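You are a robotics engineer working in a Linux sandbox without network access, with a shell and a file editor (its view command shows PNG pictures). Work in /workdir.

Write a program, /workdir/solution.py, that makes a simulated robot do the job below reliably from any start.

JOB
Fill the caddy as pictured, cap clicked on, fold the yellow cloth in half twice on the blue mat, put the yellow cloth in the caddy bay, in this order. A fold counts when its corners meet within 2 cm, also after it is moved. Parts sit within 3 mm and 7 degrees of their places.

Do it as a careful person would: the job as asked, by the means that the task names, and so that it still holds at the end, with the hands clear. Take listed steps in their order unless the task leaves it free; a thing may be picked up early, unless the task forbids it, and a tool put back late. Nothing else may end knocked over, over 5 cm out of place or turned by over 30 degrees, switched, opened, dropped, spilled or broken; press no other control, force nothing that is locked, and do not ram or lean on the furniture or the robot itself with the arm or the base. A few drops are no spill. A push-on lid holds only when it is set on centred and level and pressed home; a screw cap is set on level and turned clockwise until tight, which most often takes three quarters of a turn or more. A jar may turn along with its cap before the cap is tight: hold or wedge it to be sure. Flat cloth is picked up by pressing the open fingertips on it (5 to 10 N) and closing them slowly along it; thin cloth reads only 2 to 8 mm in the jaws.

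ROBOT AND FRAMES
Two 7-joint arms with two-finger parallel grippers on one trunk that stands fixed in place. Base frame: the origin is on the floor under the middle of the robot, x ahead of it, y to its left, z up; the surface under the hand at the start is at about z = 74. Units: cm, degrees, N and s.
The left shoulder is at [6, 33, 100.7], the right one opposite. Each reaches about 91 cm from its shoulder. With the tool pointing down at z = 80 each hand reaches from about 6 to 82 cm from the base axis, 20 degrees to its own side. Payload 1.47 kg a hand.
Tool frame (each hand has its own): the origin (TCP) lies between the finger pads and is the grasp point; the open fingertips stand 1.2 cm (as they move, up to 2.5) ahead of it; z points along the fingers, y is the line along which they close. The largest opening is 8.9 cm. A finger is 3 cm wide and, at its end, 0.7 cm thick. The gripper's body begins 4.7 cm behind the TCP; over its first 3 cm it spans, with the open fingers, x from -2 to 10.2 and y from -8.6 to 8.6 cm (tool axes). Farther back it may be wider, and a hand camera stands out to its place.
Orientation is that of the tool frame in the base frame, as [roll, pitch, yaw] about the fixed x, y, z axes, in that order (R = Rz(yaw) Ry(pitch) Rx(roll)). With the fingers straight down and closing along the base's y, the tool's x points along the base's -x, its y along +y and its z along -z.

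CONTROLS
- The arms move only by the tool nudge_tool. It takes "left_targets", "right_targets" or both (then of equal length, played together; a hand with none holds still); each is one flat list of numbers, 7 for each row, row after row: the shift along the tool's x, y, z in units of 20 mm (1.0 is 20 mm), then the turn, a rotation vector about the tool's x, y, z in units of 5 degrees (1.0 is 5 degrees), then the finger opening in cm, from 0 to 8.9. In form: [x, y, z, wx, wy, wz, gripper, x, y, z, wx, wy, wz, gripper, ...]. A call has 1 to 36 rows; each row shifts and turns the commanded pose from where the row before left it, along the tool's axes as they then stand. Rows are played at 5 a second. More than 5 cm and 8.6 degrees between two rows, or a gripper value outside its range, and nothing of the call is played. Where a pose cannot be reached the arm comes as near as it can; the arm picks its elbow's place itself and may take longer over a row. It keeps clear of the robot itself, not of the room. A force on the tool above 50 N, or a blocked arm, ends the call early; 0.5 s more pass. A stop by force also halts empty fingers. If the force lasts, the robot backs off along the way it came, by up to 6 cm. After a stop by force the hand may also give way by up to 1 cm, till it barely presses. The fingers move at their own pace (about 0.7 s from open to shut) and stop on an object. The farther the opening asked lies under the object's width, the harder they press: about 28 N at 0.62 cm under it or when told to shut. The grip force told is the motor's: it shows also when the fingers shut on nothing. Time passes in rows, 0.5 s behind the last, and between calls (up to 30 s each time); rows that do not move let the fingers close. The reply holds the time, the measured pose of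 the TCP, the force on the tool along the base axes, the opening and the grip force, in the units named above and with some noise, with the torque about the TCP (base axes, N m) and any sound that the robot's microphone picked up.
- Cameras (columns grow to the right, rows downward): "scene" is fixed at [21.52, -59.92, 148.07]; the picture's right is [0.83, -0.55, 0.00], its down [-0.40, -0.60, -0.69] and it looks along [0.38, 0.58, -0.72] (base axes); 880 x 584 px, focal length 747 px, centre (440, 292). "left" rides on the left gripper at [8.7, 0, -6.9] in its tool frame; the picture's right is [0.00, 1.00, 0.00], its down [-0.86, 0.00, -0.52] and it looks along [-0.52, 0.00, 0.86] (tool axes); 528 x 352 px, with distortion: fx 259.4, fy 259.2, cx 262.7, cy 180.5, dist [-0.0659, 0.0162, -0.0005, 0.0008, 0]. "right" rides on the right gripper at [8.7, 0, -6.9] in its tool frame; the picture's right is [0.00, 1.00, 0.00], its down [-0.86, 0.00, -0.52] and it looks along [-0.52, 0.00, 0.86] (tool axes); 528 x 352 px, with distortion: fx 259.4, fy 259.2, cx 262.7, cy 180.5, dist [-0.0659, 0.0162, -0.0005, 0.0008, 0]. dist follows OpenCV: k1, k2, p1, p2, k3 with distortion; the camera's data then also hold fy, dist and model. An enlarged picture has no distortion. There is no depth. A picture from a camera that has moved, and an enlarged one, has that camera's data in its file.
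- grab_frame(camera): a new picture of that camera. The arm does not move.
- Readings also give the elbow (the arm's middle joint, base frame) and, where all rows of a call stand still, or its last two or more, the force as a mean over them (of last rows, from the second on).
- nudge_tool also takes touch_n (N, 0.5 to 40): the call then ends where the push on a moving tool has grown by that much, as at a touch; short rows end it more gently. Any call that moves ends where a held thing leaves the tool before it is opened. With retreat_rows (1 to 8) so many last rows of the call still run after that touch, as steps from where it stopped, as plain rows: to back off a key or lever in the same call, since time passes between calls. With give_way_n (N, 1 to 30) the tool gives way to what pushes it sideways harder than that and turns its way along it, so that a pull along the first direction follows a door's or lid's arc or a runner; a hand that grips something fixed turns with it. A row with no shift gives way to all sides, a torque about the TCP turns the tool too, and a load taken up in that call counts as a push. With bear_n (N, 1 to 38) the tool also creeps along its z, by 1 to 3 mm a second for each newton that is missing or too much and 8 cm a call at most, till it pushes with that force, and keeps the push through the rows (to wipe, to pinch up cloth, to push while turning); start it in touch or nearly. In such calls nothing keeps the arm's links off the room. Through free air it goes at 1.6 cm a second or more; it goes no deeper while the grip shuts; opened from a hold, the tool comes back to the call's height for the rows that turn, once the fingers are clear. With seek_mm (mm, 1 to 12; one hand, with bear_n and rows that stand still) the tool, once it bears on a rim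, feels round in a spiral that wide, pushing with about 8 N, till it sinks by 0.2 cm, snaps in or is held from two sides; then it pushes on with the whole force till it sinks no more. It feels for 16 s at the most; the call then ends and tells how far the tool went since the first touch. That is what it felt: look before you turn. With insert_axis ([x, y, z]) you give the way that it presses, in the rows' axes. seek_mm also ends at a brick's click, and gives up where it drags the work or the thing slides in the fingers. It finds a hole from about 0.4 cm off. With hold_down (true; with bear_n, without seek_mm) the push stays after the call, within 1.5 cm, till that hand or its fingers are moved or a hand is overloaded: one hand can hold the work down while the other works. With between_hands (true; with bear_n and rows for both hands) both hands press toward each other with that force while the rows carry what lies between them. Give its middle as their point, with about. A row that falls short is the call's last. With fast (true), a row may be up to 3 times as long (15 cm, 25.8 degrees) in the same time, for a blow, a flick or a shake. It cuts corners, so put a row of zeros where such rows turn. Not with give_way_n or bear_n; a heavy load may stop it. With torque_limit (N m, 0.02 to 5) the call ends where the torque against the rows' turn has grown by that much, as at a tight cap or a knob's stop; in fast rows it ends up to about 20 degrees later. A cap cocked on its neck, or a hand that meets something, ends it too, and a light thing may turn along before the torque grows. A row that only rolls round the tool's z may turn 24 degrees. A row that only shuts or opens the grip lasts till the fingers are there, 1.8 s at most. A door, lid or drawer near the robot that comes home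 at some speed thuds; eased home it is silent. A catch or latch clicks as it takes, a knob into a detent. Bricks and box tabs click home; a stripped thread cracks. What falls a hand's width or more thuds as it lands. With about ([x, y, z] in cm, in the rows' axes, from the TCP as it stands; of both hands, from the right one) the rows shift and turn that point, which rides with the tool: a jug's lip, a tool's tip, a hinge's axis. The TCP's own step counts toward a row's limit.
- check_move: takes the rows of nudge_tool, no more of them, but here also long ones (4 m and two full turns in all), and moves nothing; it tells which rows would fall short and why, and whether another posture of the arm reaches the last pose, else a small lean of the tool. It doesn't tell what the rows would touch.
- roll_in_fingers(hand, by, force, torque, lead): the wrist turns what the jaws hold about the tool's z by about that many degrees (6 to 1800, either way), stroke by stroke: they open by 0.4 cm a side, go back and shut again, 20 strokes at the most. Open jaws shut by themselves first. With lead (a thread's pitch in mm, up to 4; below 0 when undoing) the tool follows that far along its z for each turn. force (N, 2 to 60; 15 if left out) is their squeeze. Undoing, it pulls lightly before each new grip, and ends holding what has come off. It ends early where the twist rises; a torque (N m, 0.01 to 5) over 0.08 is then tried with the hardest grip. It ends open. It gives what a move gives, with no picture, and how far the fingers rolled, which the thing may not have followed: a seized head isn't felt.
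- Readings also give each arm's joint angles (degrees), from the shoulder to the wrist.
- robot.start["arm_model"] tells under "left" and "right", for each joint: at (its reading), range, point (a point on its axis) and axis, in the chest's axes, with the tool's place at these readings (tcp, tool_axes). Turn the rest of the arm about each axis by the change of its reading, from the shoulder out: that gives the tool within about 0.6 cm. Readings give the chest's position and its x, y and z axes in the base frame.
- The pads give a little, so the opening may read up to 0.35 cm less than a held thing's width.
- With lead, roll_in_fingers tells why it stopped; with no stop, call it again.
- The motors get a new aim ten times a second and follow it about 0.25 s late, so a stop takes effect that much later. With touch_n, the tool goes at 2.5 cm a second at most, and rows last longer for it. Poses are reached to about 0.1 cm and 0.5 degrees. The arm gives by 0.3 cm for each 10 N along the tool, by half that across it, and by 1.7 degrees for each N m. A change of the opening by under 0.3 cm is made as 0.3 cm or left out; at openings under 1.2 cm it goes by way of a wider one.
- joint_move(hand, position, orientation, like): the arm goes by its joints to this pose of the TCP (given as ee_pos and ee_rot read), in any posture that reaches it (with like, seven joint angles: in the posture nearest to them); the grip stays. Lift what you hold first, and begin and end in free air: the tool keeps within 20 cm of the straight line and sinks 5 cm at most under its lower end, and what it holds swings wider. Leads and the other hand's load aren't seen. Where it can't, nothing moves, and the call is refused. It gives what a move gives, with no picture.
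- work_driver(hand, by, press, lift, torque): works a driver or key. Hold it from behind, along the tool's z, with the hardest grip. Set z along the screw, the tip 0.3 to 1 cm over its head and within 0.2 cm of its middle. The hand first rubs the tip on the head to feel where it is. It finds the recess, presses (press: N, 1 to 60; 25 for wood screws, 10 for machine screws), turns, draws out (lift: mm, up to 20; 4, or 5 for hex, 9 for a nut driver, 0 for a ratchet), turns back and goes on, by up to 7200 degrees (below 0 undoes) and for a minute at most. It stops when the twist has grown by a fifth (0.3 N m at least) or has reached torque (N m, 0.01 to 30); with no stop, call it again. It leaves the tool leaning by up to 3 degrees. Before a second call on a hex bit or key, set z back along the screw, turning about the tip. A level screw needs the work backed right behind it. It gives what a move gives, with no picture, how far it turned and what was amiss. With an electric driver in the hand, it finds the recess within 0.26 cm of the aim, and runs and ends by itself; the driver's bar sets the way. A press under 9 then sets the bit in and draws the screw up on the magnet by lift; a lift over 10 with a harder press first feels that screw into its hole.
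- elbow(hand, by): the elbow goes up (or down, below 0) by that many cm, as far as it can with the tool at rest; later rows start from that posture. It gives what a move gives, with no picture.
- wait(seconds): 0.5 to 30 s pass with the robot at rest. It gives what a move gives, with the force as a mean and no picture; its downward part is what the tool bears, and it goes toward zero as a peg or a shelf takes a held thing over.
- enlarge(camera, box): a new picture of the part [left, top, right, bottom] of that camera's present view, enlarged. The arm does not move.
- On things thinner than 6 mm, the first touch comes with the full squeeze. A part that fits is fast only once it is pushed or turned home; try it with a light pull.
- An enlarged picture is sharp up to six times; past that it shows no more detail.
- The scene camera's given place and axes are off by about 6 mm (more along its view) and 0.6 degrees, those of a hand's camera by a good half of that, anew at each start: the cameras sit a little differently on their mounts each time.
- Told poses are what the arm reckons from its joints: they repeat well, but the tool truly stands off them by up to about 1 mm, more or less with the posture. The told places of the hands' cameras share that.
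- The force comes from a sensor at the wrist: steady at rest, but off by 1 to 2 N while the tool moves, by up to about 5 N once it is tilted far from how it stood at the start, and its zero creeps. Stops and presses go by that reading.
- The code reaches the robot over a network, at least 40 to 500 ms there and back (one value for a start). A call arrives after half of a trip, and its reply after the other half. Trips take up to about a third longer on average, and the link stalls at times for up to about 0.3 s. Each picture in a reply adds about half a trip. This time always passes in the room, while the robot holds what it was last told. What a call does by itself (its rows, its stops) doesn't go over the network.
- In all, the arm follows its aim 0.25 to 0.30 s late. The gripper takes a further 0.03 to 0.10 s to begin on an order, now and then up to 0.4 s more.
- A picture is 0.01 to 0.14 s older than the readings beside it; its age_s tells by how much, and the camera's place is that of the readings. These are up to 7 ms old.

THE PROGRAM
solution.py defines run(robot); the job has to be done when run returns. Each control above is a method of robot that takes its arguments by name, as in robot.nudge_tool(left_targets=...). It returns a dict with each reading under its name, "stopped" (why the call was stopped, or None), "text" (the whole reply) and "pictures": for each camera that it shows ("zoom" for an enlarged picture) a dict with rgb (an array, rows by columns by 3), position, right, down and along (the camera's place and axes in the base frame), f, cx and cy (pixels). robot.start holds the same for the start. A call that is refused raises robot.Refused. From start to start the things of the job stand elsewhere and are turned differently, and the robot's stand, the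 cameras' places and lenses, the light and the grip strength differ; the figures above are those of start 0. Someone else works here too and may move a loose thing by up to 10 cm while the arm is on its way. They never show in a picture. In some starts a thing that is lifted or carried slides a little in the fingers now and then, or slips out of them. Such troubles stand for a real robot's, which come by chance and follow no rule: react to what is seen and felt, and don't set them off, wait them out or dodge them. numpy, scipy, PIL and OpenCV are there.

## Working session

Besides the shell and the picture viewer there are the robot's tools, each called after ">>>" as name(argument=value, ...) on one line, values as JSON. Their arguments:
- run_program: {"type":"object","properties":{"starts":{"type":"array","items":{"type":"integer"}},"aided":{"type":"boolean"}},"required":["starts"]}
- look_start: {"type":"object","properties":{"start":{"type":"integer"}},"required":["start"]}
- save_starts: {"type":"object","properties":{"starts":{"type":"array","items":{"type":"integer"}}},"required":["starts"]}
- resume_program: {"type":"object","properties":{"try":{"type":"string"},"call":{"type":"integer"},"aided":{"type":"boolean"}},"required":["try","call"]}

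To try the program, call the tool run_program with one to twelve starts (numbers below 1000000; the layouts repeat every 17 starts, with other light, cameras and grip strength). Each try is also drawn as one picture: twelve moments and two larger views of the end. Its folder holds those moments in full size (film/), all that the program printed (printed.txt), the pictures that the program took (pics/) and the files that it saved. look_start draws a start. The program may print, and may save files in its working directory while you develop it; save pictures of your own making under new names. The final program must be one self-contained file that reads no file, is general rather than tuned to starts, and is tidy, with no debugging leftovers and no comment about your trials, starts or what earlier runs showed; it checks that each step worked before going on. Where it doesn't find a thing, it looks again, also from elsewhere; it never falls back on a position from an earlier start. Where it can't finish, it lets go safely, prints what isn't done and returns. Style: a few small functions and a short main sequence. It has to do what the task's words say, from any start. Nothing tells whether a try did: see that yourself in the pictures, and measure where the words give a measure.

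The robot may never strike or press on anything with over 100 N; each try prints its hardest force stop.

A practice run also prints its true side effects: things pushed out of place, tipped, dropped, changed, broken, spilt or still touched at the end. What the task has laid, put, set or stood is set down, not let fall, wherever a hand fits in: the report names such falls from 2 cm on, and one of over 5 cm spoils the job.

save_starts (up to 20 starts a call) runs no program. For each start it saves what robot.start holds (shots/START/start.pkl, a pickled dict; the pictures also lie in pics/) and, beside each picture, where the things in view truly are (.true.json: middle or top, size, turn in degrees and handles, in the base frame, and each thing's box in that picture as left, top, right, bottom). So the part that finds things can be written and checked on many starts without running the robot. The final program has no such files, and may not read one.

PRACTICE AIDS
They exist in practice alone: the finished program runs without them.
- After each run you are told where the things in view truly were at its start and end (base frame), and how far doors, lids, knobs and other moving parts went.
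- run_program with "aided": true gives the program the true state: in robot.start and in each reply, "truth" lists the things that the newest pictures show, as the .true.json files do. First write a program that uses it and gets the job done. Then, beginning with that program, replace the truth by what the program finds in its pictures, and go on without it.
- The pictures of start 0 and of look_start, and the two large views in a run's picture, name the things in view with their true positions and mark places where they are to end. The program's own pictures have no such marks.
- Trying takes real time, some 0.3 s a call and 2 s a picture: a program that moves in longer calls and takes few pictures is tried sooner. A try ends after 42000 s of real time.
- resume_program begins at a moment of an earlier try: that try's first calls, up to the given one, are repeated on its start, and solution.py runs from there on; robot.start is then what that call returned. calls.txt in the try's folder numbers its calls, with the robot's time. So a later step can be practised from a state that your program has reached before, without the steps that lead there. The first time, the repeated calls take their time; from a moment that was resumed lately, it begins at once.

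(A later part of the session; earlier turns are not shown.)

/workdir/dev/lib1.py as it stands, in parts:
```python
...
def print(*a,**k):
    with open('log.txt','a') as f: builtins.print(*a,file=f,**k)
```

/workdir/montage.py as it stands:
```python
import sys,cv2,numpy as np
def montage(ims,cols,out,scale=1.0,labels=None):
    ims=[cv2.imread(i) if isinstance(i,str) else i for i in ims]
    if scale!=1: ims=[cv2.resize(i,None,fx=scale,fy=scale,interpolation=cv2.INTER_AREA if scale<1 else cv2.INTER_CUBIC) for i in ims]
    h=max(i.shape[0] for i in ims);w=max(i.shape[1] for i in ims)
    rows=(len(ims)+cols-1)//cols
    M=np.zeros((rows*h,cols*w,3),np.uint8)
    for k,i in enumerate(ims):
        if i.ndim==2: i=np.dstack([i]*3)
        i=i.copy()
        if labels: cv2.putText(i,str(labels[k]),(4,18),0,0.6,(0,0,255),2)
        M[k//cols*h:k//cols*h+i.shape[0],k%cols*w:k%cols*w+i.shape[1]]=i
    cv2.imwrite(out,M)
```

View /workdir/tmp/m.png

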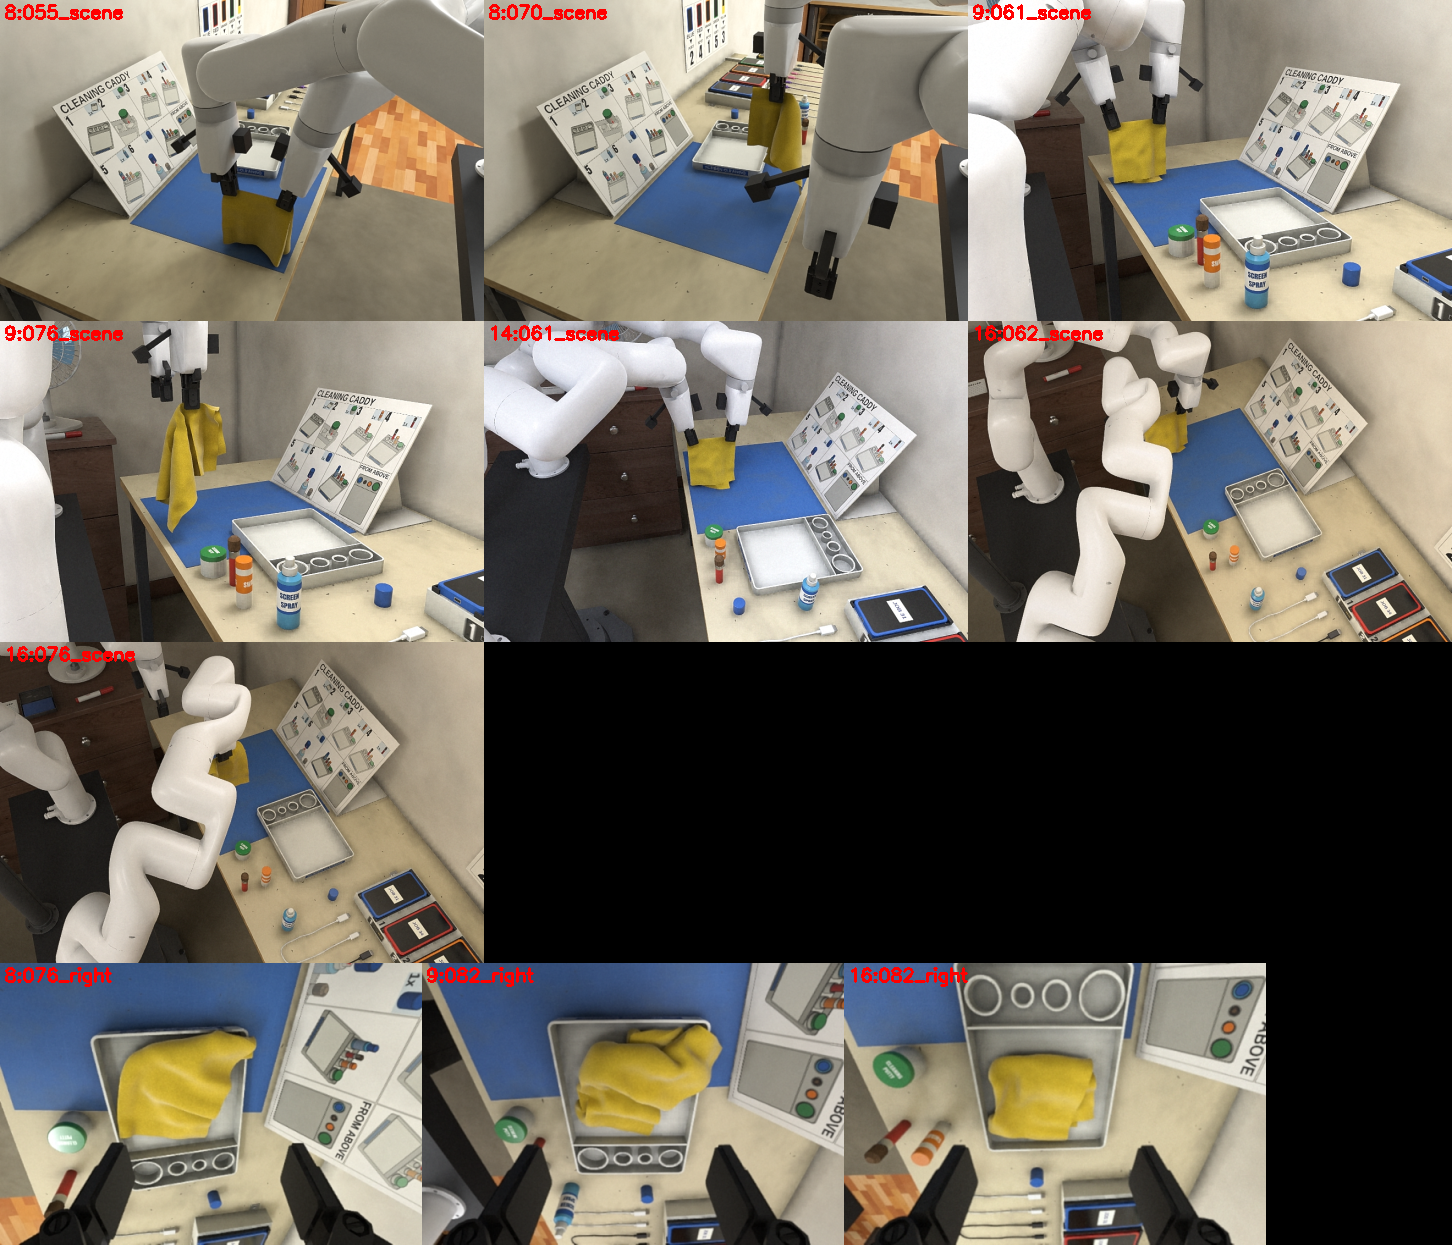

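```bash
cd /workdir; ls; ls dev runs | head -120; cat dev/lib1.py
```

```text
dev
montage.py
pics
runs
shots
solution.py
start0
tmp
dev:
e1.py
e10.py
e2.py
e3.py
e4.py
e5.py
e6.py
e7.py
e8.py
e9.py
kin.py
lib0.py
lib1.py
lib2.py
lib3.py
mon.py
vis.py

runs:
002_start1
003_start1
005_start10
005_start3
005_start5
006_start1
006_start10
006_start14
006_start3
006_start5
006_start8
007_start10
008_start1
008_start10
008_start14
008_start3
009_start3
010_start10
011_start0
011_start1
011_start10
011_start14
011_start2
011_start3
011_start5
011_start8
012_start0
012_start10
012_start14
012_start16
012_start2
012_start3
012_start8
012_start9
013_start0
013_start10
013_start14
013_start16
013_start2
013_start3
013_start8
013_start9
014_start0
014_start10
014_start14
014_start16
014_start2
014_start3
014_start8
014_start9
import cv2, numpy as np, pickle, time
from scipy.spatial.transform import Rotation as Rot
np.set_printoptions(precision=2, suppress=True)
A=lambda *v: np.array(v,float)
def tip(w): return 2.5-5.5*(1-np.sqrt(1-((w/2-0.9)/5.5)**2))
def P(xy,z): return A(xy[0],xy[1],z)
def unit(v): return v/np.linalg.norm(v)
def ang(v): return np.degrees(np.arctan2(v[1],v[0]))
def head(a): return A(np.cos(np.radians(a)),np.sin(np.radians(a)))
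def wrap(a): return (a+180)%360-180
def perp(v): return A(-v[1],v[0])
def orient(yaw,lean=(0,0)):
    return (Rot.from_rotvec([lean[1],-lean[0],0],degrees=True)*Rot.from_euler('xyz',[180,0,yaw],degrees=True)).as_matrix()
SH={'left':A(6,33),'right':A(6,-33)}
class Bot:
    """state: x y z yaw leanx leany grip"""
    def __init__(s,robot):
        s.r=robot; s.last=robot.start; s.grip={h:min(8.9,robot.start[h+'_gripper_width']) for h in('left','right')}
        s.cmd={}
        for h in s.grip:
            if robot.start[h+'_finger_force']>5: s.grip[h]=0
    def pos(s,h): return np.array(s.last[h+'_ee_pos'],float)
    def rot(s,h): return Rot.from_euler('xyz',s.last[h+'_ee_rot'],degrees=True).as_matrix()
    def state(s,h):
        if h in s.cmd: return s.cmd[h].copy()
        return s.meas(h)
    def meas(s,h):
        R=s.rot(h); z=R[:,2]; a=np.degrees(np.arccos(np.clip(-z[2],-1,1))); lean=z[:2]/max(np.linalg.norm(z[:2]),1e-9)*a
        x=Rot.from_rotvec([lean[1],-lean[0],0],degrees=True).inv().apply(R[:,0]); yaw=ang(x)
        J=s.last[h+'_joint angles']; sg=1 if h=='left' else -1
        est=sg*J[6]+ang(s.pos(h)[:2]-SH[h]); yaw=est+wrap(yaw-est)
        return np.r_[s.pos(h),yaw,lean,s.grip[h]]
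    def rows(s,h,states):
        w=s.state(h); p,R=w[:3],orient(w[3],w[4:6]); out=[]
        for w in states:
            q,Q=w[:3],orient(w[3],w[4:6])
            out.append([*(R.T@(q-p)/2),*(Rot.from_matrix(R.T@Q).as_rotvec(degrees=True)/5),w[6]]); p,R=q,Q
        return out
    def play(s,paths,**kw):
        n=len(next(iter(paths.values()))); t0=s.last['time']
        for i in range(0,n,36):
            a={h+'_targets':[float(x) for r in s.rows(h,v[i:i+36]) for x in r] for h,v in paths.items()}
            s.last=s.r.nudge_tool(**a,**kw)
            for h,v in paths.items():
                s.grip[h]=v[i:i+36][-1][6]; s.cmd[h]=v[i:i+36][-1].copy()
                if s.last['stopped'] or 'bear_n' in kw or np.linalg.norm(s.last[h+'_wrist_force'])<1.5 or np.linalg.norm(s.pos(h)-s.cmd[h][:3])>1.5: del s.cmd[h]
            if s.last['stopped']:
                if 'as much as was asked' not in s.last['stopped']: print('  stopped:',s.last['stopped'])
                return s.last
        for h,v in paths.items():
            e=np.linalg.norm(s.pos(h)-v[-1][:3])
            if e>0.9: print('  SHORT',h,round(e,2),s.last[h+'_joint angles'],[l for l in s.last['text'].split('\n') if ': [' not in l])
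        if s.last['time']-t0>n*0.2+2.5: print('  slow: rows',n,'took',round(s.last['time']-t0,1))
        return s.last
    def path(s,ways,step=4.5):
        cur={h:s.state(h) for h in ways}; out={h:[] for h in ways}
        for k in range(len(next(iter(ways.values())))):
            tg={}; n=1
            for h in ways:
                w=ways[h][k]; t=cur[h].copy()
                for key,sl in (('p',slice(0,3)),('xy',slice(0,2)),('z',2),('yaw',3),('lean',slice(4,6)),('g',6)):
                    if key in w: t[sl]=w[key]
                tg[h]=t; d=t-cur[h]
                n=max(n,int(np.ceil(np.linalg.norm(d[:3])/w.get('step',step))),int(np.ceil(np.linalg.norm(d[3:6])/7.8)))
            for h in ways:
                for i in range(1,n+1):
                    r=cur[h]+(tg[h]-cur[h])*i/n; r[6]=tg[h][6]; out[h].append(r)
                cur[h]=tg[h]
        return out
    def go(s,h,*ways,step=4.5,**kw): return s.play(s.path({h:ways},step),**kw)
    def both(s,L,R,step=4.5,**kw): return s.play(s.path({'left':L,'right':R},step),**kw)
    def home(s,h,p,yaw):
        s.cmd.pop(h,0); sg=1 if h=='left' else -1; j1=-sg*ang(p[:2]-SH[h])
        s.last=s.r.joint_move(hand=h,position=[float(x) for x in p],orientation=[180,0,float(yaw)],like=[j1,0,0,115,0,65,j1+sg*yaw])
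    def show(s,h,msg=''):
        l=s.last; print(msg,'t',l['time'],h,s.meas(h)[:6],'F',l[h+'_wrist_force'],'w',l[h+'_gripper_width'],l[h+'_finger_force'],'J',np.round(l[h+'_joint angles']).astype(int))
    def pic(s,c): return s.r.grab_frame(camera=c)['pictures'][c]
    def truth(s,name):
        for t in (s.last.get('truth') or []):
            if t['name']==name: return t
    def cloth(s,msg=''):
        t=s.truth('yellow cloth')
        if t:
            c=np.array(t['own_corners']); print(msg,'cloth',t['own_corners'],'open',t['lies_open'],'top',t['top_z'],'sides',np.linalg.norm(c-np.roll(c,-1,0),axis=1).round(1)); return c
        print(msg,'no cloth truth')
W=dict
def touch(b,h,w0):
    r=b.go(h,W(z=74+tip(w0)-0.5,g=w0),step=0.5,touch_n=3)
    print('   touch',h,'tip z',round(b.pos(h)[2]-tip(w0),2),'F',r[h+'_wrist_force'])
def shut(b,hands,w0,press=0.35,ws=(0,)):
    t0=b.last['time']
    b.play(b.path({h:[W(z=b.pos(h)[2]-press)]+[W(g=w) for w in ws] for h in hands}))
    for h in hands: b.show(h,'   shut %.1fs'%(b.last['time']-t0))
T0=time.time()
def stamp(b,m=''): print('##',m,'sim',b.last['time'],'real',round(time.time()-T0,1),time.strftime('%H:%M:%S'))
def leanfor(h,xy):
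    d=xy[:2]-SH[h]; r=np.linalg.norm(d); return d/r*float(np.clip((r-67)*2.6,0,40))
import builtins
def print(*a,**k):
    with open('log.txt','a') as f: builtins.print(*a,file=f,**k)
```

```bash
cd /workdir; cat dev/lib2.py dev/lib3.py dev/e10.py; cat dev/vis.py dev/mon.py
```

```text
LAY={(55.7,-9.9):0,(51.6,-12.5):1,(71.5,-26.7):2,(47.9,-19.4):3,(64.4,-28.7):4,(64.8,-13.2):5,(66.6,-19.5):6,(57.5,-23.6):7,(74.5,-17.4):8,(53.7,-9.4):9,(59.7,-13.3):10,(74.7,-28.3):11,(63.4,-15.2):12,(65.5,-16.8):13,(74.7,-18.3):14,(65.8,-14.7):15,(67.2,-6.1):16}
def layout(b):
    c=np.array(b.truth('white caddy')['centre'][:2]); return LAY[min(LAY,key=lambda k:np.linalg.norm(c-k))]
def multi(b,ways,**kw): return b.play(b.path(ways,kw.pop('step',4.5)),**kw)
def touch(b,h,w0):
    r=b.go(h,W(z=74+tip(w0)-0.5),step=0.5,touch_n=3)
    print('   touch',h,'tip z',round(b.pos(h)[2]-tip(w0),2),'F',r[h+'_wrist_force'])
def wipe(b,hands,out,w1,press=0.2):
    for h in hands: touch(b,h,0)
    ws=np.arange(1.4,w1+0.01,0.6)
    multi(b,{h:[W(z=b.pos(h)[2]-press)]+[W(xy=b.pos(h)[:2]+out*(w-0.3)/2,g=w) for w in ws]+[W()] for h in hands})
    for h in hands: b.show(h,'   wiped')
    multi(b,{h:[W(z=78.5),W(z=84)] for h in hands},step=3)
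def gap(c): return round(max(np.linalg.norm(p-q) for p in c for q in c),2)
def xl(h,xy): return A(leanfor(h,xy)[0],0)
H=['left','right']; Z=A(0,0); L=29.5
S3={h:P(SH[h],100.7) for h in H}
def wd(b,h): return b.last[h+'_gripper_width']
def leaned(h,p,axis=None,base=Z):
    d=unit(p[:2]-SH[h]); axis=d if axis is None else axis*np.sign(axis@d)
    for t in range(0,41):
        lean=base+axis*t
        if np.linalg.norm(p-24*orient(0,lean)[:,2]-S3[h])<=69: break
    return lean
def tcp(q,lean,z,w=3): return P(q,z)-orient(0,lean)[:,2]*tip(w)+A(0,0,1.5*np.sin(np.radians(np.linalg.norm(lean))))
def pinch(b,spots,w0,force=7,z0=81):
    multi(b,{h:[W(p=tcp(q,lean,z0),yaw=yaw,g=w0,lean=lean),W(p=tcp(q,lean,75.2)),W(p=tcp(q,lean,74.35))] for h,(q,yaw,lean) in spots.items()})
    t0=b.last['time']
    multi(b,{h:[W()]*4 for h in spots},bear_n=force)
    for h in spots: b.show(h,'   bear %.1fs'%(b.last['time']-t0))
    t0=b.last['time']
    multi(b,{h:[W(g=0)] for h in spots})
    for h in spots: b.show(h,'   shut %.1fs'%(b.last['time']-t0))
    return min(wd(b,h) for h in spots)>0.1
def letgo(b,hands,g=3,up=83): multi(b,{h:[W(g=g),W(z=b.pos(h)[2]+2.5),W(z=up)] for h in hands},step=3)
def caddy_edge(cad,x0,x1):
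    a=cad['yaw']; u,v=head(a),head(a+90); c=np.array(cad['centre'][:2])
    pts=np.array([c+u*9.8*s+v*13.3*t for s in np.linspace(-1,1,21) for t in np.linspace(-1,1,21)])
    pts=pts[(pts[:,0]>x0)&(pts[:,0]<x1)]
    return pts[:,1].max() if len(pts) else -99
def slide(b,h,q,goal,yaw):
    lean=leaned(h,P(q,77)); b.go(h,W(p=tcp(q,lean,84),yaw=yaw,g=1.2,lean=lean),W(p=tcp(q,lean,76)),W(p=tcp(q,lean,74.5)))
    b.show(h,'   press')
    b.go(h,W(),W(),W(),W(xy=goal),step=3,bear_n=4); b.show(h,'   slid')
    b.go(h,W(z=82))
def lift_lay(b,cl,cr,n,x0,yr):
    e=unit(cl-cr); ql=cl-1.8*e+2.5*n; qr=cr+1.8*e+2.5*n
    if not pinch(b,{'left':(ql,ang(e),leaned('left',P(ql,80),e)),'right':(qr,ang(e),leaned('right',P(qr,80),e))},4.0):
        letgo(b,H); return False
    half=np.linalg.norm(ql-qr)/2; y=yr+L/2
    def w(h,x,z,half):
        p=A(x,y+half*(1 if h=='left' else -1),z); return W(p=p,yaw=90,lean=leaned(h,p,A(1,0)))
    multi(b,{h:[W(z=84),w(h,x0+3,105,half)] for h in H},step=3.5); b.cloth('lifted')
    if b.last['stopped']: letgo(b,H); return False
    multi(b,{h:[w(h,x0+3,105,half+2.5)] for h in H},step=0.4,touch_n=1.5); b.cloth('stretched')
    half=(b.pos('left')[1]-b.pos('right')[1])/2-0.4
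    multi(b,{h:[w(h,x0-3,102.5,half),w(h,x0+20,87,half),w(h,x0+24.5,77.8,half)] for h in H},step=2.5); b.cloth('laid')
    multi(b,{h:[W(g=2),W(xy=b.pos(h)[:2]+A(1,0),g=4,z=78.5),W(z=84)] for h in H},step=3)
    return True
def view(b,q,z,park):
    p=P(q,z); b.both([W(p=p,yaw=0,g=8.9,lean=leaned('left',p,A(1,0)))],[park]); b.pic('left')
def flatten(b,m,cad,rounds):
    c=b.cloth(); cen=np.array(b.truth('yellow cloth')['centre'])
    yr=max(m[1]-17,caddy_edge(cad,0,200)+3.5); x0=max(m[0]-18.5,32)
    b.home('left',A(m[0]-10,30,100),-90); b.home('right',A(m[0]-15,-28,102),50)
    d=unit((cen-c[2])[:2]); slide(b,'left',c[2][:2]+d*3,A(x0+4,yr+3),ang(-d))
    park=W(p=A(x0,yr-18,100),lean=Z)
    view(b,A(x0+18,yr+15),104,park); c=b.cloth('dragged')[:,:2]; stamp(b,'dragged')
    for i in range(2):
        if lift_lay(b,c[3],c[2],perp(unit(c[3]-c[2])),x0,yr): break
        c=b.cloth()[:,:2]
    else: return
    view(b,A(x0+22,yr+15),104,park); c=b.cloth('flat')[:,:2]; stamp(b,'flat'); nl,nr,fr,fl=c
    sq=abs(wrap(ang(nl-nr)-90-ang(fl-nl+fr-nr))); print('shear',round(sq,1))
    if rounds>1 or sq>2.5:
        if not lift_lay(b,nl,nr,-perp(unit(nl-nr)),x0,yr): return
        view(b,A(x0+22,yr+15),104,park); c=b.cloth('flat2')[:,:2]; stamp(b,'flat2'); fl,fr,nr,nl=c
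        print('shear',round(abs(wrap(ang(nl-nr)-90-ang(fl-nl+fr-nr))),1))
    return x0,nl,nr,fr,fl
def fold1(b,m,cad,x0,nl,nr,fr,fl,w0=4.0):
    dl=unit(fl-nl); dr=unit(fr-nr); e=perp(unit(dl+dr))
    ql=nl+dl*L/2-e*1.6; qr=nr+dr*L/2+e*1.6
    if not pinch(b,{'left':(ql,ang(dl)+90,leaned('left',P(ql,82),e)),'right':(qr,ang(dr)+90,leaned('right',P(qr,82),e))},w0): return
    b.cloth('pinched'); half=np.linalg.norm(ql-qr)/2+0.3
    y=max(m[1]-18,caddy_edge(cad,x0-1,x0+22)+1.5)+L/2
    def w(h,x,z):
        p=A(x,y+half*(1 if h=='left' else -1),z); return W(p=p,yaw=90,lean=leaned(h,p,A(1,0)))
    multi(b,{h:[W(p=b.pos(h)+A(0,0,14),lean=leaned(h,b.pos(h)+A(0,0,14),A(1,0))),w(h,x0+19.5,91)] for h in H},step=2.5); b.cloth('hanging')
    multi(b,{h:[w(h,x0+18.5,89.7),w(h,x0+6,82.5),w(h,x0+0.5,77.4)] for h in H},step=2)
    multi(b,{h:[W(g=2),W(xy=b.pos(h)[:2]+A(-0.8,0),g=3.5,z=78.5),W(z=84)] for h in H},step=3)
    view(b,A(x0+16,y),100,W(p=A(x0,y-26,100),yaw=170)); c=b.cloth('FOLD1'); print('GAPS1',c[0]-c[3],c[1]-c[2]); stamp(b,'fold1')
    return c[:,:2]
def fold2(b,m,cad,c,w0=4.0):
    l=(c[0]+c[3])/2; r=(c[1]+c[2])/2; e=unit(l-r); n=-perp(e); mid=(l+r)/2
    qf=mid-n*1.9; qn=mid-n*12.8
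    for lf,ln in ((8,14),(6,20),(5,25),(3,30)):
        sp={'left':(qf,ang(n),-n*lf),'right':(qn,ang(n)+180,n*ln)}
        ways={h:[W(p=tcp(q+n*(2 if h=='left' else -6),lean,84),yaw=yaw,g=w0,lean=lean),W(p=tcp(q,lean,79)),W(p=tcp(q,lean,75))] for h,(q,yaw,lean) in sp.items()}
        paths=b.path(ways,4.5); r=b.r.check_move(**{h+'_targets':[float(x) for r in b.rows(h,v) for x in r] for h,v in paths.items()})
        print(lf,ln,r['text'].replace('\n',' | ')[:200])
        if 'every row' in r['text']: break
    multi(b,{h:v[:1] for h,v in ways.items()})
    if not pinch(b,sp,w0,z0=79): return
    b.cloth('pinched'); p0={h:b.pos(h) for h in H}
    yend=max(mid[1]-12,caddy_edge(cad,qn[0]-5,qf[0]+5)+7)-mid[1]
    def w(dy,dz):
        ps={h:p0[h]+P(e*dy+n*(0.15 if h=='left' else -0.15),dz) for h in H}
        ex=max((leaned('right',ps['right'],e,sp['right'][2])-sp['right'][2])@e,0)
        return {h:W(p=ps[h],lean=sp[h][2]+e*ex) for h in H}
    def go(*ws,**kw): multi(b,{h:[w[h] for w in ws] for h in H},**kw)
    go(w(0,14),w(yend+18,14),step=2.5); b.cloth('hanging'); b.pic('scene')
    go(w(yend+17,12.8),w(yend+5,5.8),w(yend,0.6),step=2); b.cloth('laid')
    multi(b,{h:[W(g=2),W(g=3.5),W(z=82,xy=b.pos(h)[:2]+n*(1 if h=='left' else -3))] for h in H},step=3)
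    q=(qf+qn)/2+e*yend
    b.go('right',W(p=A(qn[0]-3,q[1]-20,96),lean=Z))
    b.go('left',W(p=P(q+e*7+n*7,95),yaw=0,g=8.9,lean=Z)); b.pic('left'); c=b.cloth('FOLD2'); print('GAPS2',gap(c)); stamp(b,'fold2')
    return q,e
def transfer(b,cad,bay,q,e,w0=5.0):
    b.go('left',W(p=A(40,40,100)))
    u=head(cad['yaw']); bc=np.array(bay['top'][:2]); d=unit(bc-np.array(cad['centre'][:2]))
    u=min((u,-u,d),key=lambda u:np.linalg.norm(bc+7*u-SH['right']))
    b.go('right',W(p=P(q-e*6,90),yaw=ang(e)+90,lean=Z,g=w0))
    if not pinch(b,{'right':(q+e*0.5,ang(e)+90,Z)},w0,force=5): return
    b.cloth('pinched'); yaw=wrap(ang(u)-90)
    def w(s,z): p=P(bc+u*s,z); return W(p=p,yaw=yaw,lean=leaned('right',p,u))
    b.go('right',W(xy=q+e*3,z=92),W(xy=q-e*3,z=103),step=2.5); b.cloth('hanging'); b.pic('scene')
    b.go('right',w(-8,103),w(-8,91),step=3); b.cloth('over')
    b.go('right',w(-7.5,89.8),w(2,83),w(6.3,77.9),step=2); b.cloth('laid')
    b.go('right',W(g=2),W(g=3),W(z=84),step=2.5)
    p=P(bc+head(yaw)*5,96); b.go('right',W(p=p,g=8.9,lean=leaned('right',p))); b.pic('right'); c=b.cloth('BAY'); print('GAPS3',gap(c)); stamp(b,'bay')
def run(robot):
    b=Bot(robot); stamp(b); k=layout(b)
    m=np.array(b.truth('blue mat')['top']); cad=b.truth('white caddy'); bay=b.truth('caddy bay')
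    f=flatten(b,m,cad,1)
    if f is None: return
    c=fold1(b,m,cad,*f)
    if c is None: return
    r=fold2(b,m,cad,c)
    if r is None: return
    transfer(b,cad,bay,*r)
import cv2, numpy as np, pickle, json
def loadpic(path):
    p=json.load(open(path+'.json')); p={k:(np.array(v) if isinstance(v,list) else v) for k,v in p.items()}
    p['rgb']=cv2.imread(path+'.png')[...,::-1].copy(); return p
def project(pic,P):
    P=np.asarray(P,float); d=P-pic['position']
    z=d@pic['along']; x=d@pic['right']/z; y=d@pic['down']/z
    if 'dist' in pic:
        k1,k2,p1,p2,k3=pic['dist']; r2=x*x+y*y; g=1+k1*r2+k2*r2*r2+k3*r2**3
        x,y=x*g+2*p1*x*y+p2*(r2+2*x*x), y*g+p1*(r2+2*y*y)+2*p2*x*y
    return np.stack([pic['cx']+pic['f']*x,pic['cy']+pic.get('fy',pic['f'])*y],-1)
def topview(pic,c,half,z,res):
    "far (+x) is up, +y is left"
    n=int(2*half*res); a=half-(np.arange(n)+0.5)/res
    X,Y=np.meshgrid(c[0]+a,c[1]+a,indexing='ij')
    uv=project(pic,np.stack([X,Y,np.full_like(X,z)],-1)).astype(np.float32)
    return cv2.remap(pic['rgb'],uv[...,0],uv[...,1],cv2.INTER_LINEAR)
def truth(i):
    T={}
    for c in ['scene','left','right']:
        for t in json.load(open(f'/workdir/shots/{i}/pics/000_{c}.true.json'))['things']: T[t['name']]=t
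    return T
import sys,glob; sys.path.insert(0,'/workdir')
from montage import montage
# usage: mon.py run starts idxs cam cols scale
run=sys.argv[1]; starts=sys.argv[2].split(','); idx=[int(i) for i in sys.argv[3].split(',')]; cam=sys.argv[4]
ims=[];lab=[]
for s in starts:
    fs=sorted(f for f in glob.glob(f'/workdir/runs/{run}_start{s}/pics/*_{cam}.png') if '/000_' not in f)
    for i in idx:
        if -len(fs)<=i<len(fs): ims.append(fs[i]); lab.append(s+':'+fs[i].split('/')[-1][:-4])
montage(ims,int(sys.argv[5]),'/workdir/tmp/m.png',float(sys.argv[6]),lab)
```

View /workdir/start0/pics/000_scene.png

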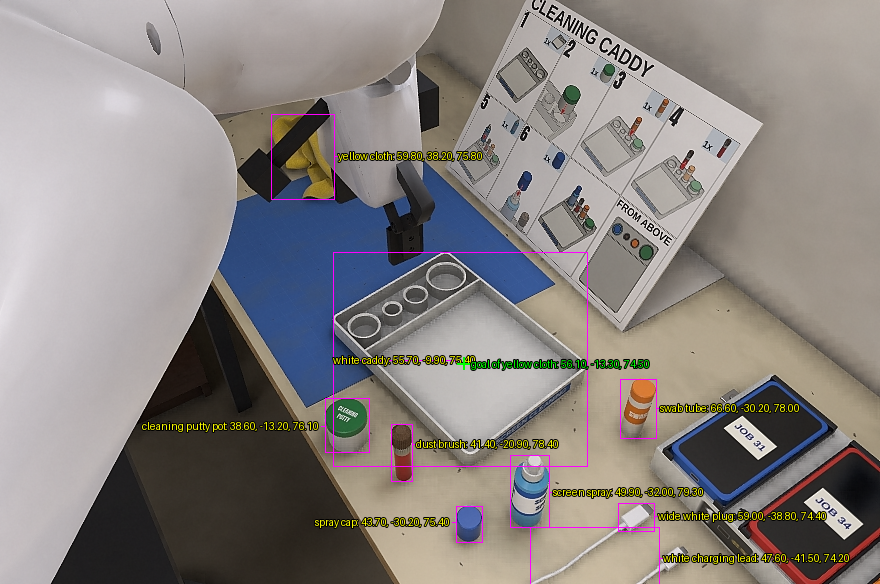

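```bash
cd /workdir; cat runs/014_start16/log.txt | cut -c1-260; python3 -c "
import json
for t in json.load(open('shots/0/pics/000_scene.true.json'))['things']: print(t)
"; ls shots/0 shots/0/pics; cat montage.py; cat dev/kin.py
```

```text
##  sim 0.0 real 0.1 13:14:37
 cloth [[63.6, 56.7, 74.1], [58.1, 50.5, 74.1], [56.8, 38.8, 74.3], [72.3, 53.2, 74.1]] open 0.26 top 79.6 sides [ 8.3 11.8 21.2  9.4]
   press t 8.3 left [  57.96   41.57   76.98 -112.6     0.09   -0.04] F [-0.2, 0.0, 0.0] w 1.24 0.0 J [  -4   28   -5  115    4   37 -125]
   slid t 11.8 left [  45.85   13.88   76.82 -112.5     0.32   -0.02] F [0.6, 1.2, 3.3] w 1.24 0.1 J [ 22  16   4 135  -2  29 -85]
dragged cloth [[52.6, 44.9, 75.1], [52.5, 38.6, 74.2], [44.7, 11.4, 74.2], [64.5, 31.0, 74.3]] open 0.41 top 77.8 sides [ 6.4 28.3 27.9 18.3]
## dragged sim 16.6 real 58.2 13:15:35
   bear 1.6s t 21.1 left [61.63 31.52 76.71 44.7   0.35 -0.07] F [-1.6, -0.3, 7.6] w 4.05 0.9 J [ 14  33 -14 108  12  40  38]
   bear 1.6s t 21.1 right [44.38 14.46 76.67 44.4   0.63 -0.36] F [-1.0, -1.2, 7.2] w 4.07 1.0 J [ 38  43  17  92 -16  48  17]
  slow: rows 1 took 5.7
   shut 5.7s t 26.8 left [61.75 31.58 76.78 44.7   0.42  0.14] F [-0.8, 0.1, 8.1] w 0.16 2.2 J [ 15  33 -14 108  12  40  38]
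   shut 5.7s t 26.8 right [44.52 14.5  76.75 44.3   0.5   0.06] F [0.8, -0.1, 7.3] w 0.0 15.0 J [ 37  43  17  92 -16  47  16]
 cloth [[52.8, 44.9, 75.6], [52.5, 38.6, 74.2], [44.6, 11.8, 74.2], [65.1, 31.2, 74.3]] open 0.4 top 77.7 sides [ 6.5 27.9 28.2 18.5]
   bear 1.5s t 32.1 left [62.22 31.74 76.67 43.5  -0.07 -0.07] F [-1.8, 0.1, 7.6] w 4.05 1.4 J [ 14  34 -14 106  12  42  37]
   bear 1.5s t 32.1 right [44.32 14.93 76.67 43.5   0.29  0.28] F [-0.8, -1.3, 6.8] w 4.05 1.3 J [ 38  43  17  91 -15  48  17]
   shut 1.7s t 33.8 left [62.3  31.68 76.78 43.5   0.07  0.07] F [0.5, -0.3, 7.7] w 0.28 10.5 J [ 14  34 -14 106  12  41  37]
   shut 1.7s t 33.8 right [44.41 14.97 76.75 43.5   0.43  0.27] F [0.3, -0.2, 8.1] w 0.21 24.0 J [ 38  43  16  91 -15  48  17]
lifted cloth [[42.2, 41.9, 77.1], [38.4, 16.6, 79.0], [45.8, 11.8, 101.1], [46.1, 38.9, 101.8]] open 0.21 top 103.2 sides [25.7 23.8 27.1 25.2]
stretched cloth [[44.9, 41.4, 77.4], [40.2, 16.0, 79.3], [44.0, 11.7, 100.7], [46.3, 40.4, 102.1]] open 0.13 top 103.4 sides [25.9 22.2 28.8 24.8]
laid cloth [[41.2, 40.9, 74.1], [43.4, 12.1, 74.4], [65.9, 11.8, 74.5], [67.8, 39.8, 75.1]] open 0.86 top 76.5 sides [28.9 22.5 28.1 26.6]
flat cloth [[41.2, 40.9, 74.1], [43.4, 12.2, 74.4], [65.7, 11.7, 74.3], [69.4, 39.2, 75.6]] open 0.87 top 76.4 sides [28.8 22.3 27.8 28.3]
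## flat sim 50.1 real 255.6 13:18:53
shear 6.9
   bear 2.1s t 56.3 left [43.93 39.17 76.7  94.5  -0.08 -0.31] F [0.0, 0.3, 7.0] w 4.0 0.8 J [  4   8 -13 147   5  26  81]
   bear 2.1s t 56.3 right [45.88 14.34 76.71 94.5  -0.02  0.2 ] F [-0.6, -0.8, 6.9] w 4.0 0.4 J [ 32  45  23  89 -21  50 -32]
  slow: rows 1 took 5.7
   shut 5.7s t 62.0 left [43.92 39.16 76.75 94.4   0.02 -0.3 ] F [-0.1, 0.0, 7.2] w 0.53 4.9 J [  4   8 -13 147   5  26  82]
   shut 5.7s t 62.0 right [45.92 14.46 76.77 94.6   0.28  0.22] F [-0.9, -0.2, 8.3] w 0.28 7.2 J [ 32  45  22  89 -21  50 -32]
lifted cloth [[43.5, 40.0, 101.1], [43.9, 10.9, 100.6], [43.7, 9.7, 77.0], [44.7, 39.0, 77.0]] open 0.1 top 103.5 sides [29.1 23.6 29.3 24.2]
stretched cloth [[43.5, 40.3, 101.1], [43.8, 10.5, 100.7], [44.7, 9.9, 77.0], [45.5, 39.1, 77.1]] open 0.08 top 103.5 sides [29.8 23.7 29.2 24.1]
laid cloth [[64.9, 40.0, 74.3], [65.9, 11.0, 74.4], [42.8, 9.3, 74.2], [42.0, 38.8, 74.6]] open 0.85 top 76.7 sides [29.  23.2 29.5 22.9]
flat2 cloth [[65.5, 40.0, 74.5], [66.3, 10.9, 74.8], [42.8, 9.3, 74.2], [42.0, 38.8, 74.6]] open 0.9 top 75.0 sides [29.1 23.6 29.5 23.5]
## flat2 sim 76.9 real 413.9 13:21:31
shear 1.9
   bear 2.0s t 83.0 left [56.94 37.94 76.7  92.8   0.19  0.21] F [-0.3, 0.4, 6.5] w 3.96 0.2 J [  2  26  -7 119   5  35  84]
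   bear 2.0s t 83.0 right [57.46 11.87 76.73 93.5   0.09  0.11] F [-0.8, -0.5, 7.5] w 4.0 1.0 J [ 30  58  19  64 -18  60 -44]
  slow: rows 1 took 5.7
   shut 5.7s t 88.7 left [56.95 37.92 76.77 92.8   0.09  0.1 ] F [-0.3, -0.1, 7.6] w 0.28 6.4 J [  2  26  -7 119   5  35  84]
   shut 5.7s t 88.7 right [57.49 11.97 76.78 93.5  -0.03  0.5 ] F [0.0, 0.4, 7.2] w 0.23 23.9 J [ 30  58  19  64 -18  60 -44]
pinched cloth [[64.1, 40.0, 74.6], [64.6, 10.7, 74.9], [44.6, 9.4, 74.2], [44.0, 39.1, 74.6]] open 0.81 top 75.8 sides [29.3 20.1 29.7 20.1]
hanging cloth [[61.7, 38.5, 74.8], [62.2, 9.2, 74.7], [60.2, 8.6, 74.7], [60.3, 38.1, 74.9]] open 0.08 top 89.6 sides [29.3  2.1 29.5  1.5]
FOLD1 cloth [[55.4, 38.5, 74.8], [56.5, 9.3, 74.3], [56.1, 8.8, 74.2], [55.1, 38.0, 74.2]] open 0.52 top 75.3 sides [29.2  0.6 29.2  0.8]
GAPS1 [0.3 0.5 0.6] [0.4 0.5 0.1]
## fold1 sim 101.5 real 542.4 13:23:40
8 14 every row is in reach
   bear 1.5s t 107.1 left [54.26 23.6  76.93  2.09 -7.5  -0.07] F [-1.1, -0.2, 7.4] w 4.0 0.7 J [ 12  26  -2 116   3  45  10]
   bear 1.5s t 107.1 right [ 42.49  23.41  76.97 182.26  13.97   1.04] F [-1.1, -0.2, 6.9] w 4.0 0.7 J [ 41  52  27  80 -43  50 -98]
  slow: rows 1 took 5.7
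   shut 5.7s t 112.8 left [54.36 23.68 77.01  2.3  -7.59 -0.31] F [-0.2, 2.1, 8.0] w 0.39 4.6 J [ 12  26  -2 116   3  46  10]
   shut 5.7s t 112.8 right [ 42.57  23.47  77.03 182.31  14.25   1.46] F [-0.4, 0.0, 7.5] w 0.44 24.2 J [ 41  52  26  81 -43  50 -97]
pinched cloth [[55.6, 36.9, 74.5], [56.0, 10.7, 74.3], [55.4, 9.6, 74.2], [54.9, 37.4, 74.2]] open 0.47 top 76.1 sides [26.2  1.3 27.8  0.9]
hanging cloth [[55.5, 35.3, 75.0], [55.0, 30.7, 75.0], [53.6, 29.5, 74.2], [52.9, 30.0, 74.2]] open 0.1 top 89.5 sides [4.6 2.  0.9 6. ]
laid cloth [[55.7, 27.9, 74.3], [55.3, 27.2, 74.2], [50.5, 30.0, 75.0], [50.2, 29.8, 75.0]] open 0.25 top 77.9 sides [0.8 5.6 0.4 5.9]
FOLD2 cloth [[55.8, 27.8, 74.3], [55.3, 27.2, 74.2], [50.5, 30.0, 75.0], [50.2, 29.9, 75.0]] open 0.27 top 77.5 sides [0.8 5.6 0.3 6. ]
GAPS2 6.02
## fold2 sim 124.9 real 694.3 13:26:11
   bear 1.5s t 131.9 right [ 48.76  14.72  76.68 181.9   -0.02   0.6 ] F [-0.2, 0.6, 4.6] w 5.04 0.3 J [  27   51   29   82  -28   54 -119]
   shut 2.0s t 133.9 right [ 48.75  14.88  76.98 182.     0.29   0.41] F [0.2, 1.8, 7.2] w 0.99 23.3 J [  27   51   29   81  -28   54 -119]
pinched cloth [[56.0, 26.3, 74.4], [55.4, 25.9, 74.2], [51.0, 28.7, 75.1], [50.7, 28.6, 75.1]] open 0.24 top 77.3 sides [0.7 5.3 0.3 5.8]
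hanging cloth [[55.4, 15.2, 90.4], [56.5, 10.6, 87.5], [54.2, 11.7, 86.2], [54.0, 11.8, 86.3]] open 0.08 top 102.7 sides [5.5 2.9 0.2 5.5]
over cloth [[74.8, -18.7, 79.0], [74.4, -14.7, 75.6], [77.4, -14.6, 74.5], [77.5, -14.5, 74.6]] open 0.1 top 90.6 sides [5.3 3.2 0.2 6.7]
laid cloth [[69.9, -19.1, 74.5], [71.8, -16.0, 74.5], [74.4, -13.9, 74.5], [74.4, -14.1, 74.7]] open 0.23 top 78.2 sides [3.6 3.3 0.3 6.7]
BAY cloth [[70.2, -19.1, 74.5], [72.1, -16.4, 74.6], [74.8, -14.4, 74.5], [74.9, -14.6, 74.7]] open 0.25 top 77.7 sides [3.3 3.4 0.3 6.5]
GAPS3 6.58
## bay sim 148.5 real 847.6 13:28:45
{'name': 'white caddy', 'centre': [55.7, -9.9, 75.4], 'size': [19.6, 26.6, 2.6], 'yaw': 7.0, 'tilt': 1, 'foot_top_z': [74.0, 76.9], 'box': [333, 252, 587, 466]}
{'name': 'screen spray', 'centre': [49.9, -32.0, 79.3], 'size': [3.4, 3.4, 10.6], 'yaw': -61.0, 'tilt': 0, 'foot_top_z': [74.0, 84.6], 'box': [510, 455, 549, 527]}
{'name': 'dust brush', 'centre': [41.4, -20.9, 78.4], 'size': [2.1, 2.1, 8.8], 'yaw': -99.0, 'tilt': 0, 'foot_top_z': [74.0, 82.8], 'box': [391, 424, 412, 481]}
{'name': 'swab tube', 'centre': [66.6, -30.2, 78.0], 'size': [2.6, 2.6, 8.0], 'yaw': 61.0, 'tilt': 0, 'foot_top_z': [74.0, 82.0], 'box': [620, 379, 656, 438]}
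{'name': 'cleaning putty pot', 'centre': [38.6, -13.2, 76.1], 'size': [4.7, 4.7, 4.2], 'yaw': -60.0, 'tilt': 0, 'foot_top_z': [74.0, 78.2], 'box': [325, 398, 369, 452]}
{'name': 'spray cap', 'centre': [43.7, -30.2, 75.4], 'size': [2.6, 2.6, 2.8], 'yaw': -171.0, 'tilt': 0, 'foot_top_z': [74.0, 76.8], 'box': [456, 506, 482, 542]}
{'name': 'yellow cloth', 'centre': [59.8, 38.2, 75.8], 'corners': [[53.0, 28.9, 74.2], [59.7, 26.3, 76.8], [70.9, 39.2, 74.1], [56.4, 46.8, 75.3]], 'top_z': 80.2, 'own_corners': [[63.3, 43.2, 74.1], [55.2, 40.1, 74.1], [53.0, 28.9, 74.2], [70.9, 39.2, 74.1]], 'lies_open': 0.27, 'box': [271, 114, 334, 199]}
{'name': 'blue mat', 'top': [55.2, 13.5, 74.1], 'size': [41.0, 38.0], 'yaw': -90.0}
{'name': 'caddy bay', 'top': [56.1, -13.3, 74.5], 'size': [18.8, 18.8], 'yaw': 7.0}
{'name': 'white charging lead', 'centre': [47.6, -41.5, 74.2], 'corners': [[40.2, -39.3, 74.2], [40.2, -43.5, 74.2], [57.2, -44.2, 74.4], [56.9, -38.8, 74.4]], 'top_z': 74.4, 'box': [530, 527, 659, 584]}
{'name': 'wide white plug', 'centre': [59.0, -38.8, 74.4], 'size': [1.6, 0.9, 4.4], 'yaw': -90.0, 'tilt': 90, 'foot_top_z': [74.0, 74.9], 'box': [618, 503, 654, 531]}
shots/0:
pics
start.pkl

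shots/0/pics:
000_left.json
000_left.png
000_left.true.json
000_right.json
000_right.png
000_right.true.json
000_scene.json
000_scene.png
000_scene.true.json
import sys,cv2,numpy as np
def montage(ims,cols,out,scale=1.0,labels=None):
    ims=[cv2.imread(i) if isinstance(i,str) else i for i in ims]
    if scale!=1: ims=[cv2.resize(i,None,fx=scale,fy=scale,interpolation=cv2.INTER_AREA if scale<1 else cv2.INTER_CUBIC) for i in ims]
    h=max(i.shape[0] for i in ims);w=max(i.shape[1] for i in ims)
    rows=(len(ims)+cols-1)//cols
    M=np.zeros((rows*h,cols*w,3),np.uint8)
    for k,i in enumerate(ims):
        if i.ndim==2: i=np.dstack([i]*3)
        i=i.copy()
        if labels: cv2.putText(i,str(labels[k]),(4,18),0,0.6,(0,0,255),2)
        M[k//cols*h:k//cols*h+i.shape[0],k%cols*w:k%cols*w+i.shape[1]]=i
    cv2.imwrite(out,M)
import numpy as np, pickle
from scipy.spatial.transform import Rotation as Rot
from scipy.optimize import least_squares
S=pickle.load(open('/workdir/shots/0/start.pkl','rb'))
def fk(h,q,S=S,pts=False):
    m=S['arm_model'][h]; R=np.eye(3); t=np.zeros(3); out=[]
    for a,p,d in zip(m['axis'],m['point'],np.array(q)-m['at']):
        out.append(R@p+t+[0,0,100.7])
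        r=Rot.from_rotvec(np.radians(d)*np.array(a)/np.linalg.norm(a)).as_matrix(); t=t+R@(p-r@p); R=R@r
    if pts: return out
    return R@m['tcp']+t+[0,0,100.7], R@np.array(m['tool_axes']).T
def ik(h,p,R,q0):
    def f(x):
        q=[x[0],x[1],0,x[2],x[3],x[4],x[5]]; P,Q=fk(h,q)
        return np.r_[P-p,Rot.from_matrix(Q.T@R).as_rotvec()*30]
    r=least_squares(f,q0); x=r.x; return np.round([x[0],x[1],0,*x[2:]],1), round(r.cost,3)
if __name__=='__main__':
    from lib0 import down
    for h,p in [('left',[45,20,104]),('right',[45,-20,104]),('left',[60,20,77]),('right',[60,5,77]),('right',[30,-30,77]),('left',[30,25,77])]:
        for yaw in (90,0,-90): print(h,p,yaw,ik(h,np.array(p),down(yaw),[0,0,120,0,60,0]))
```

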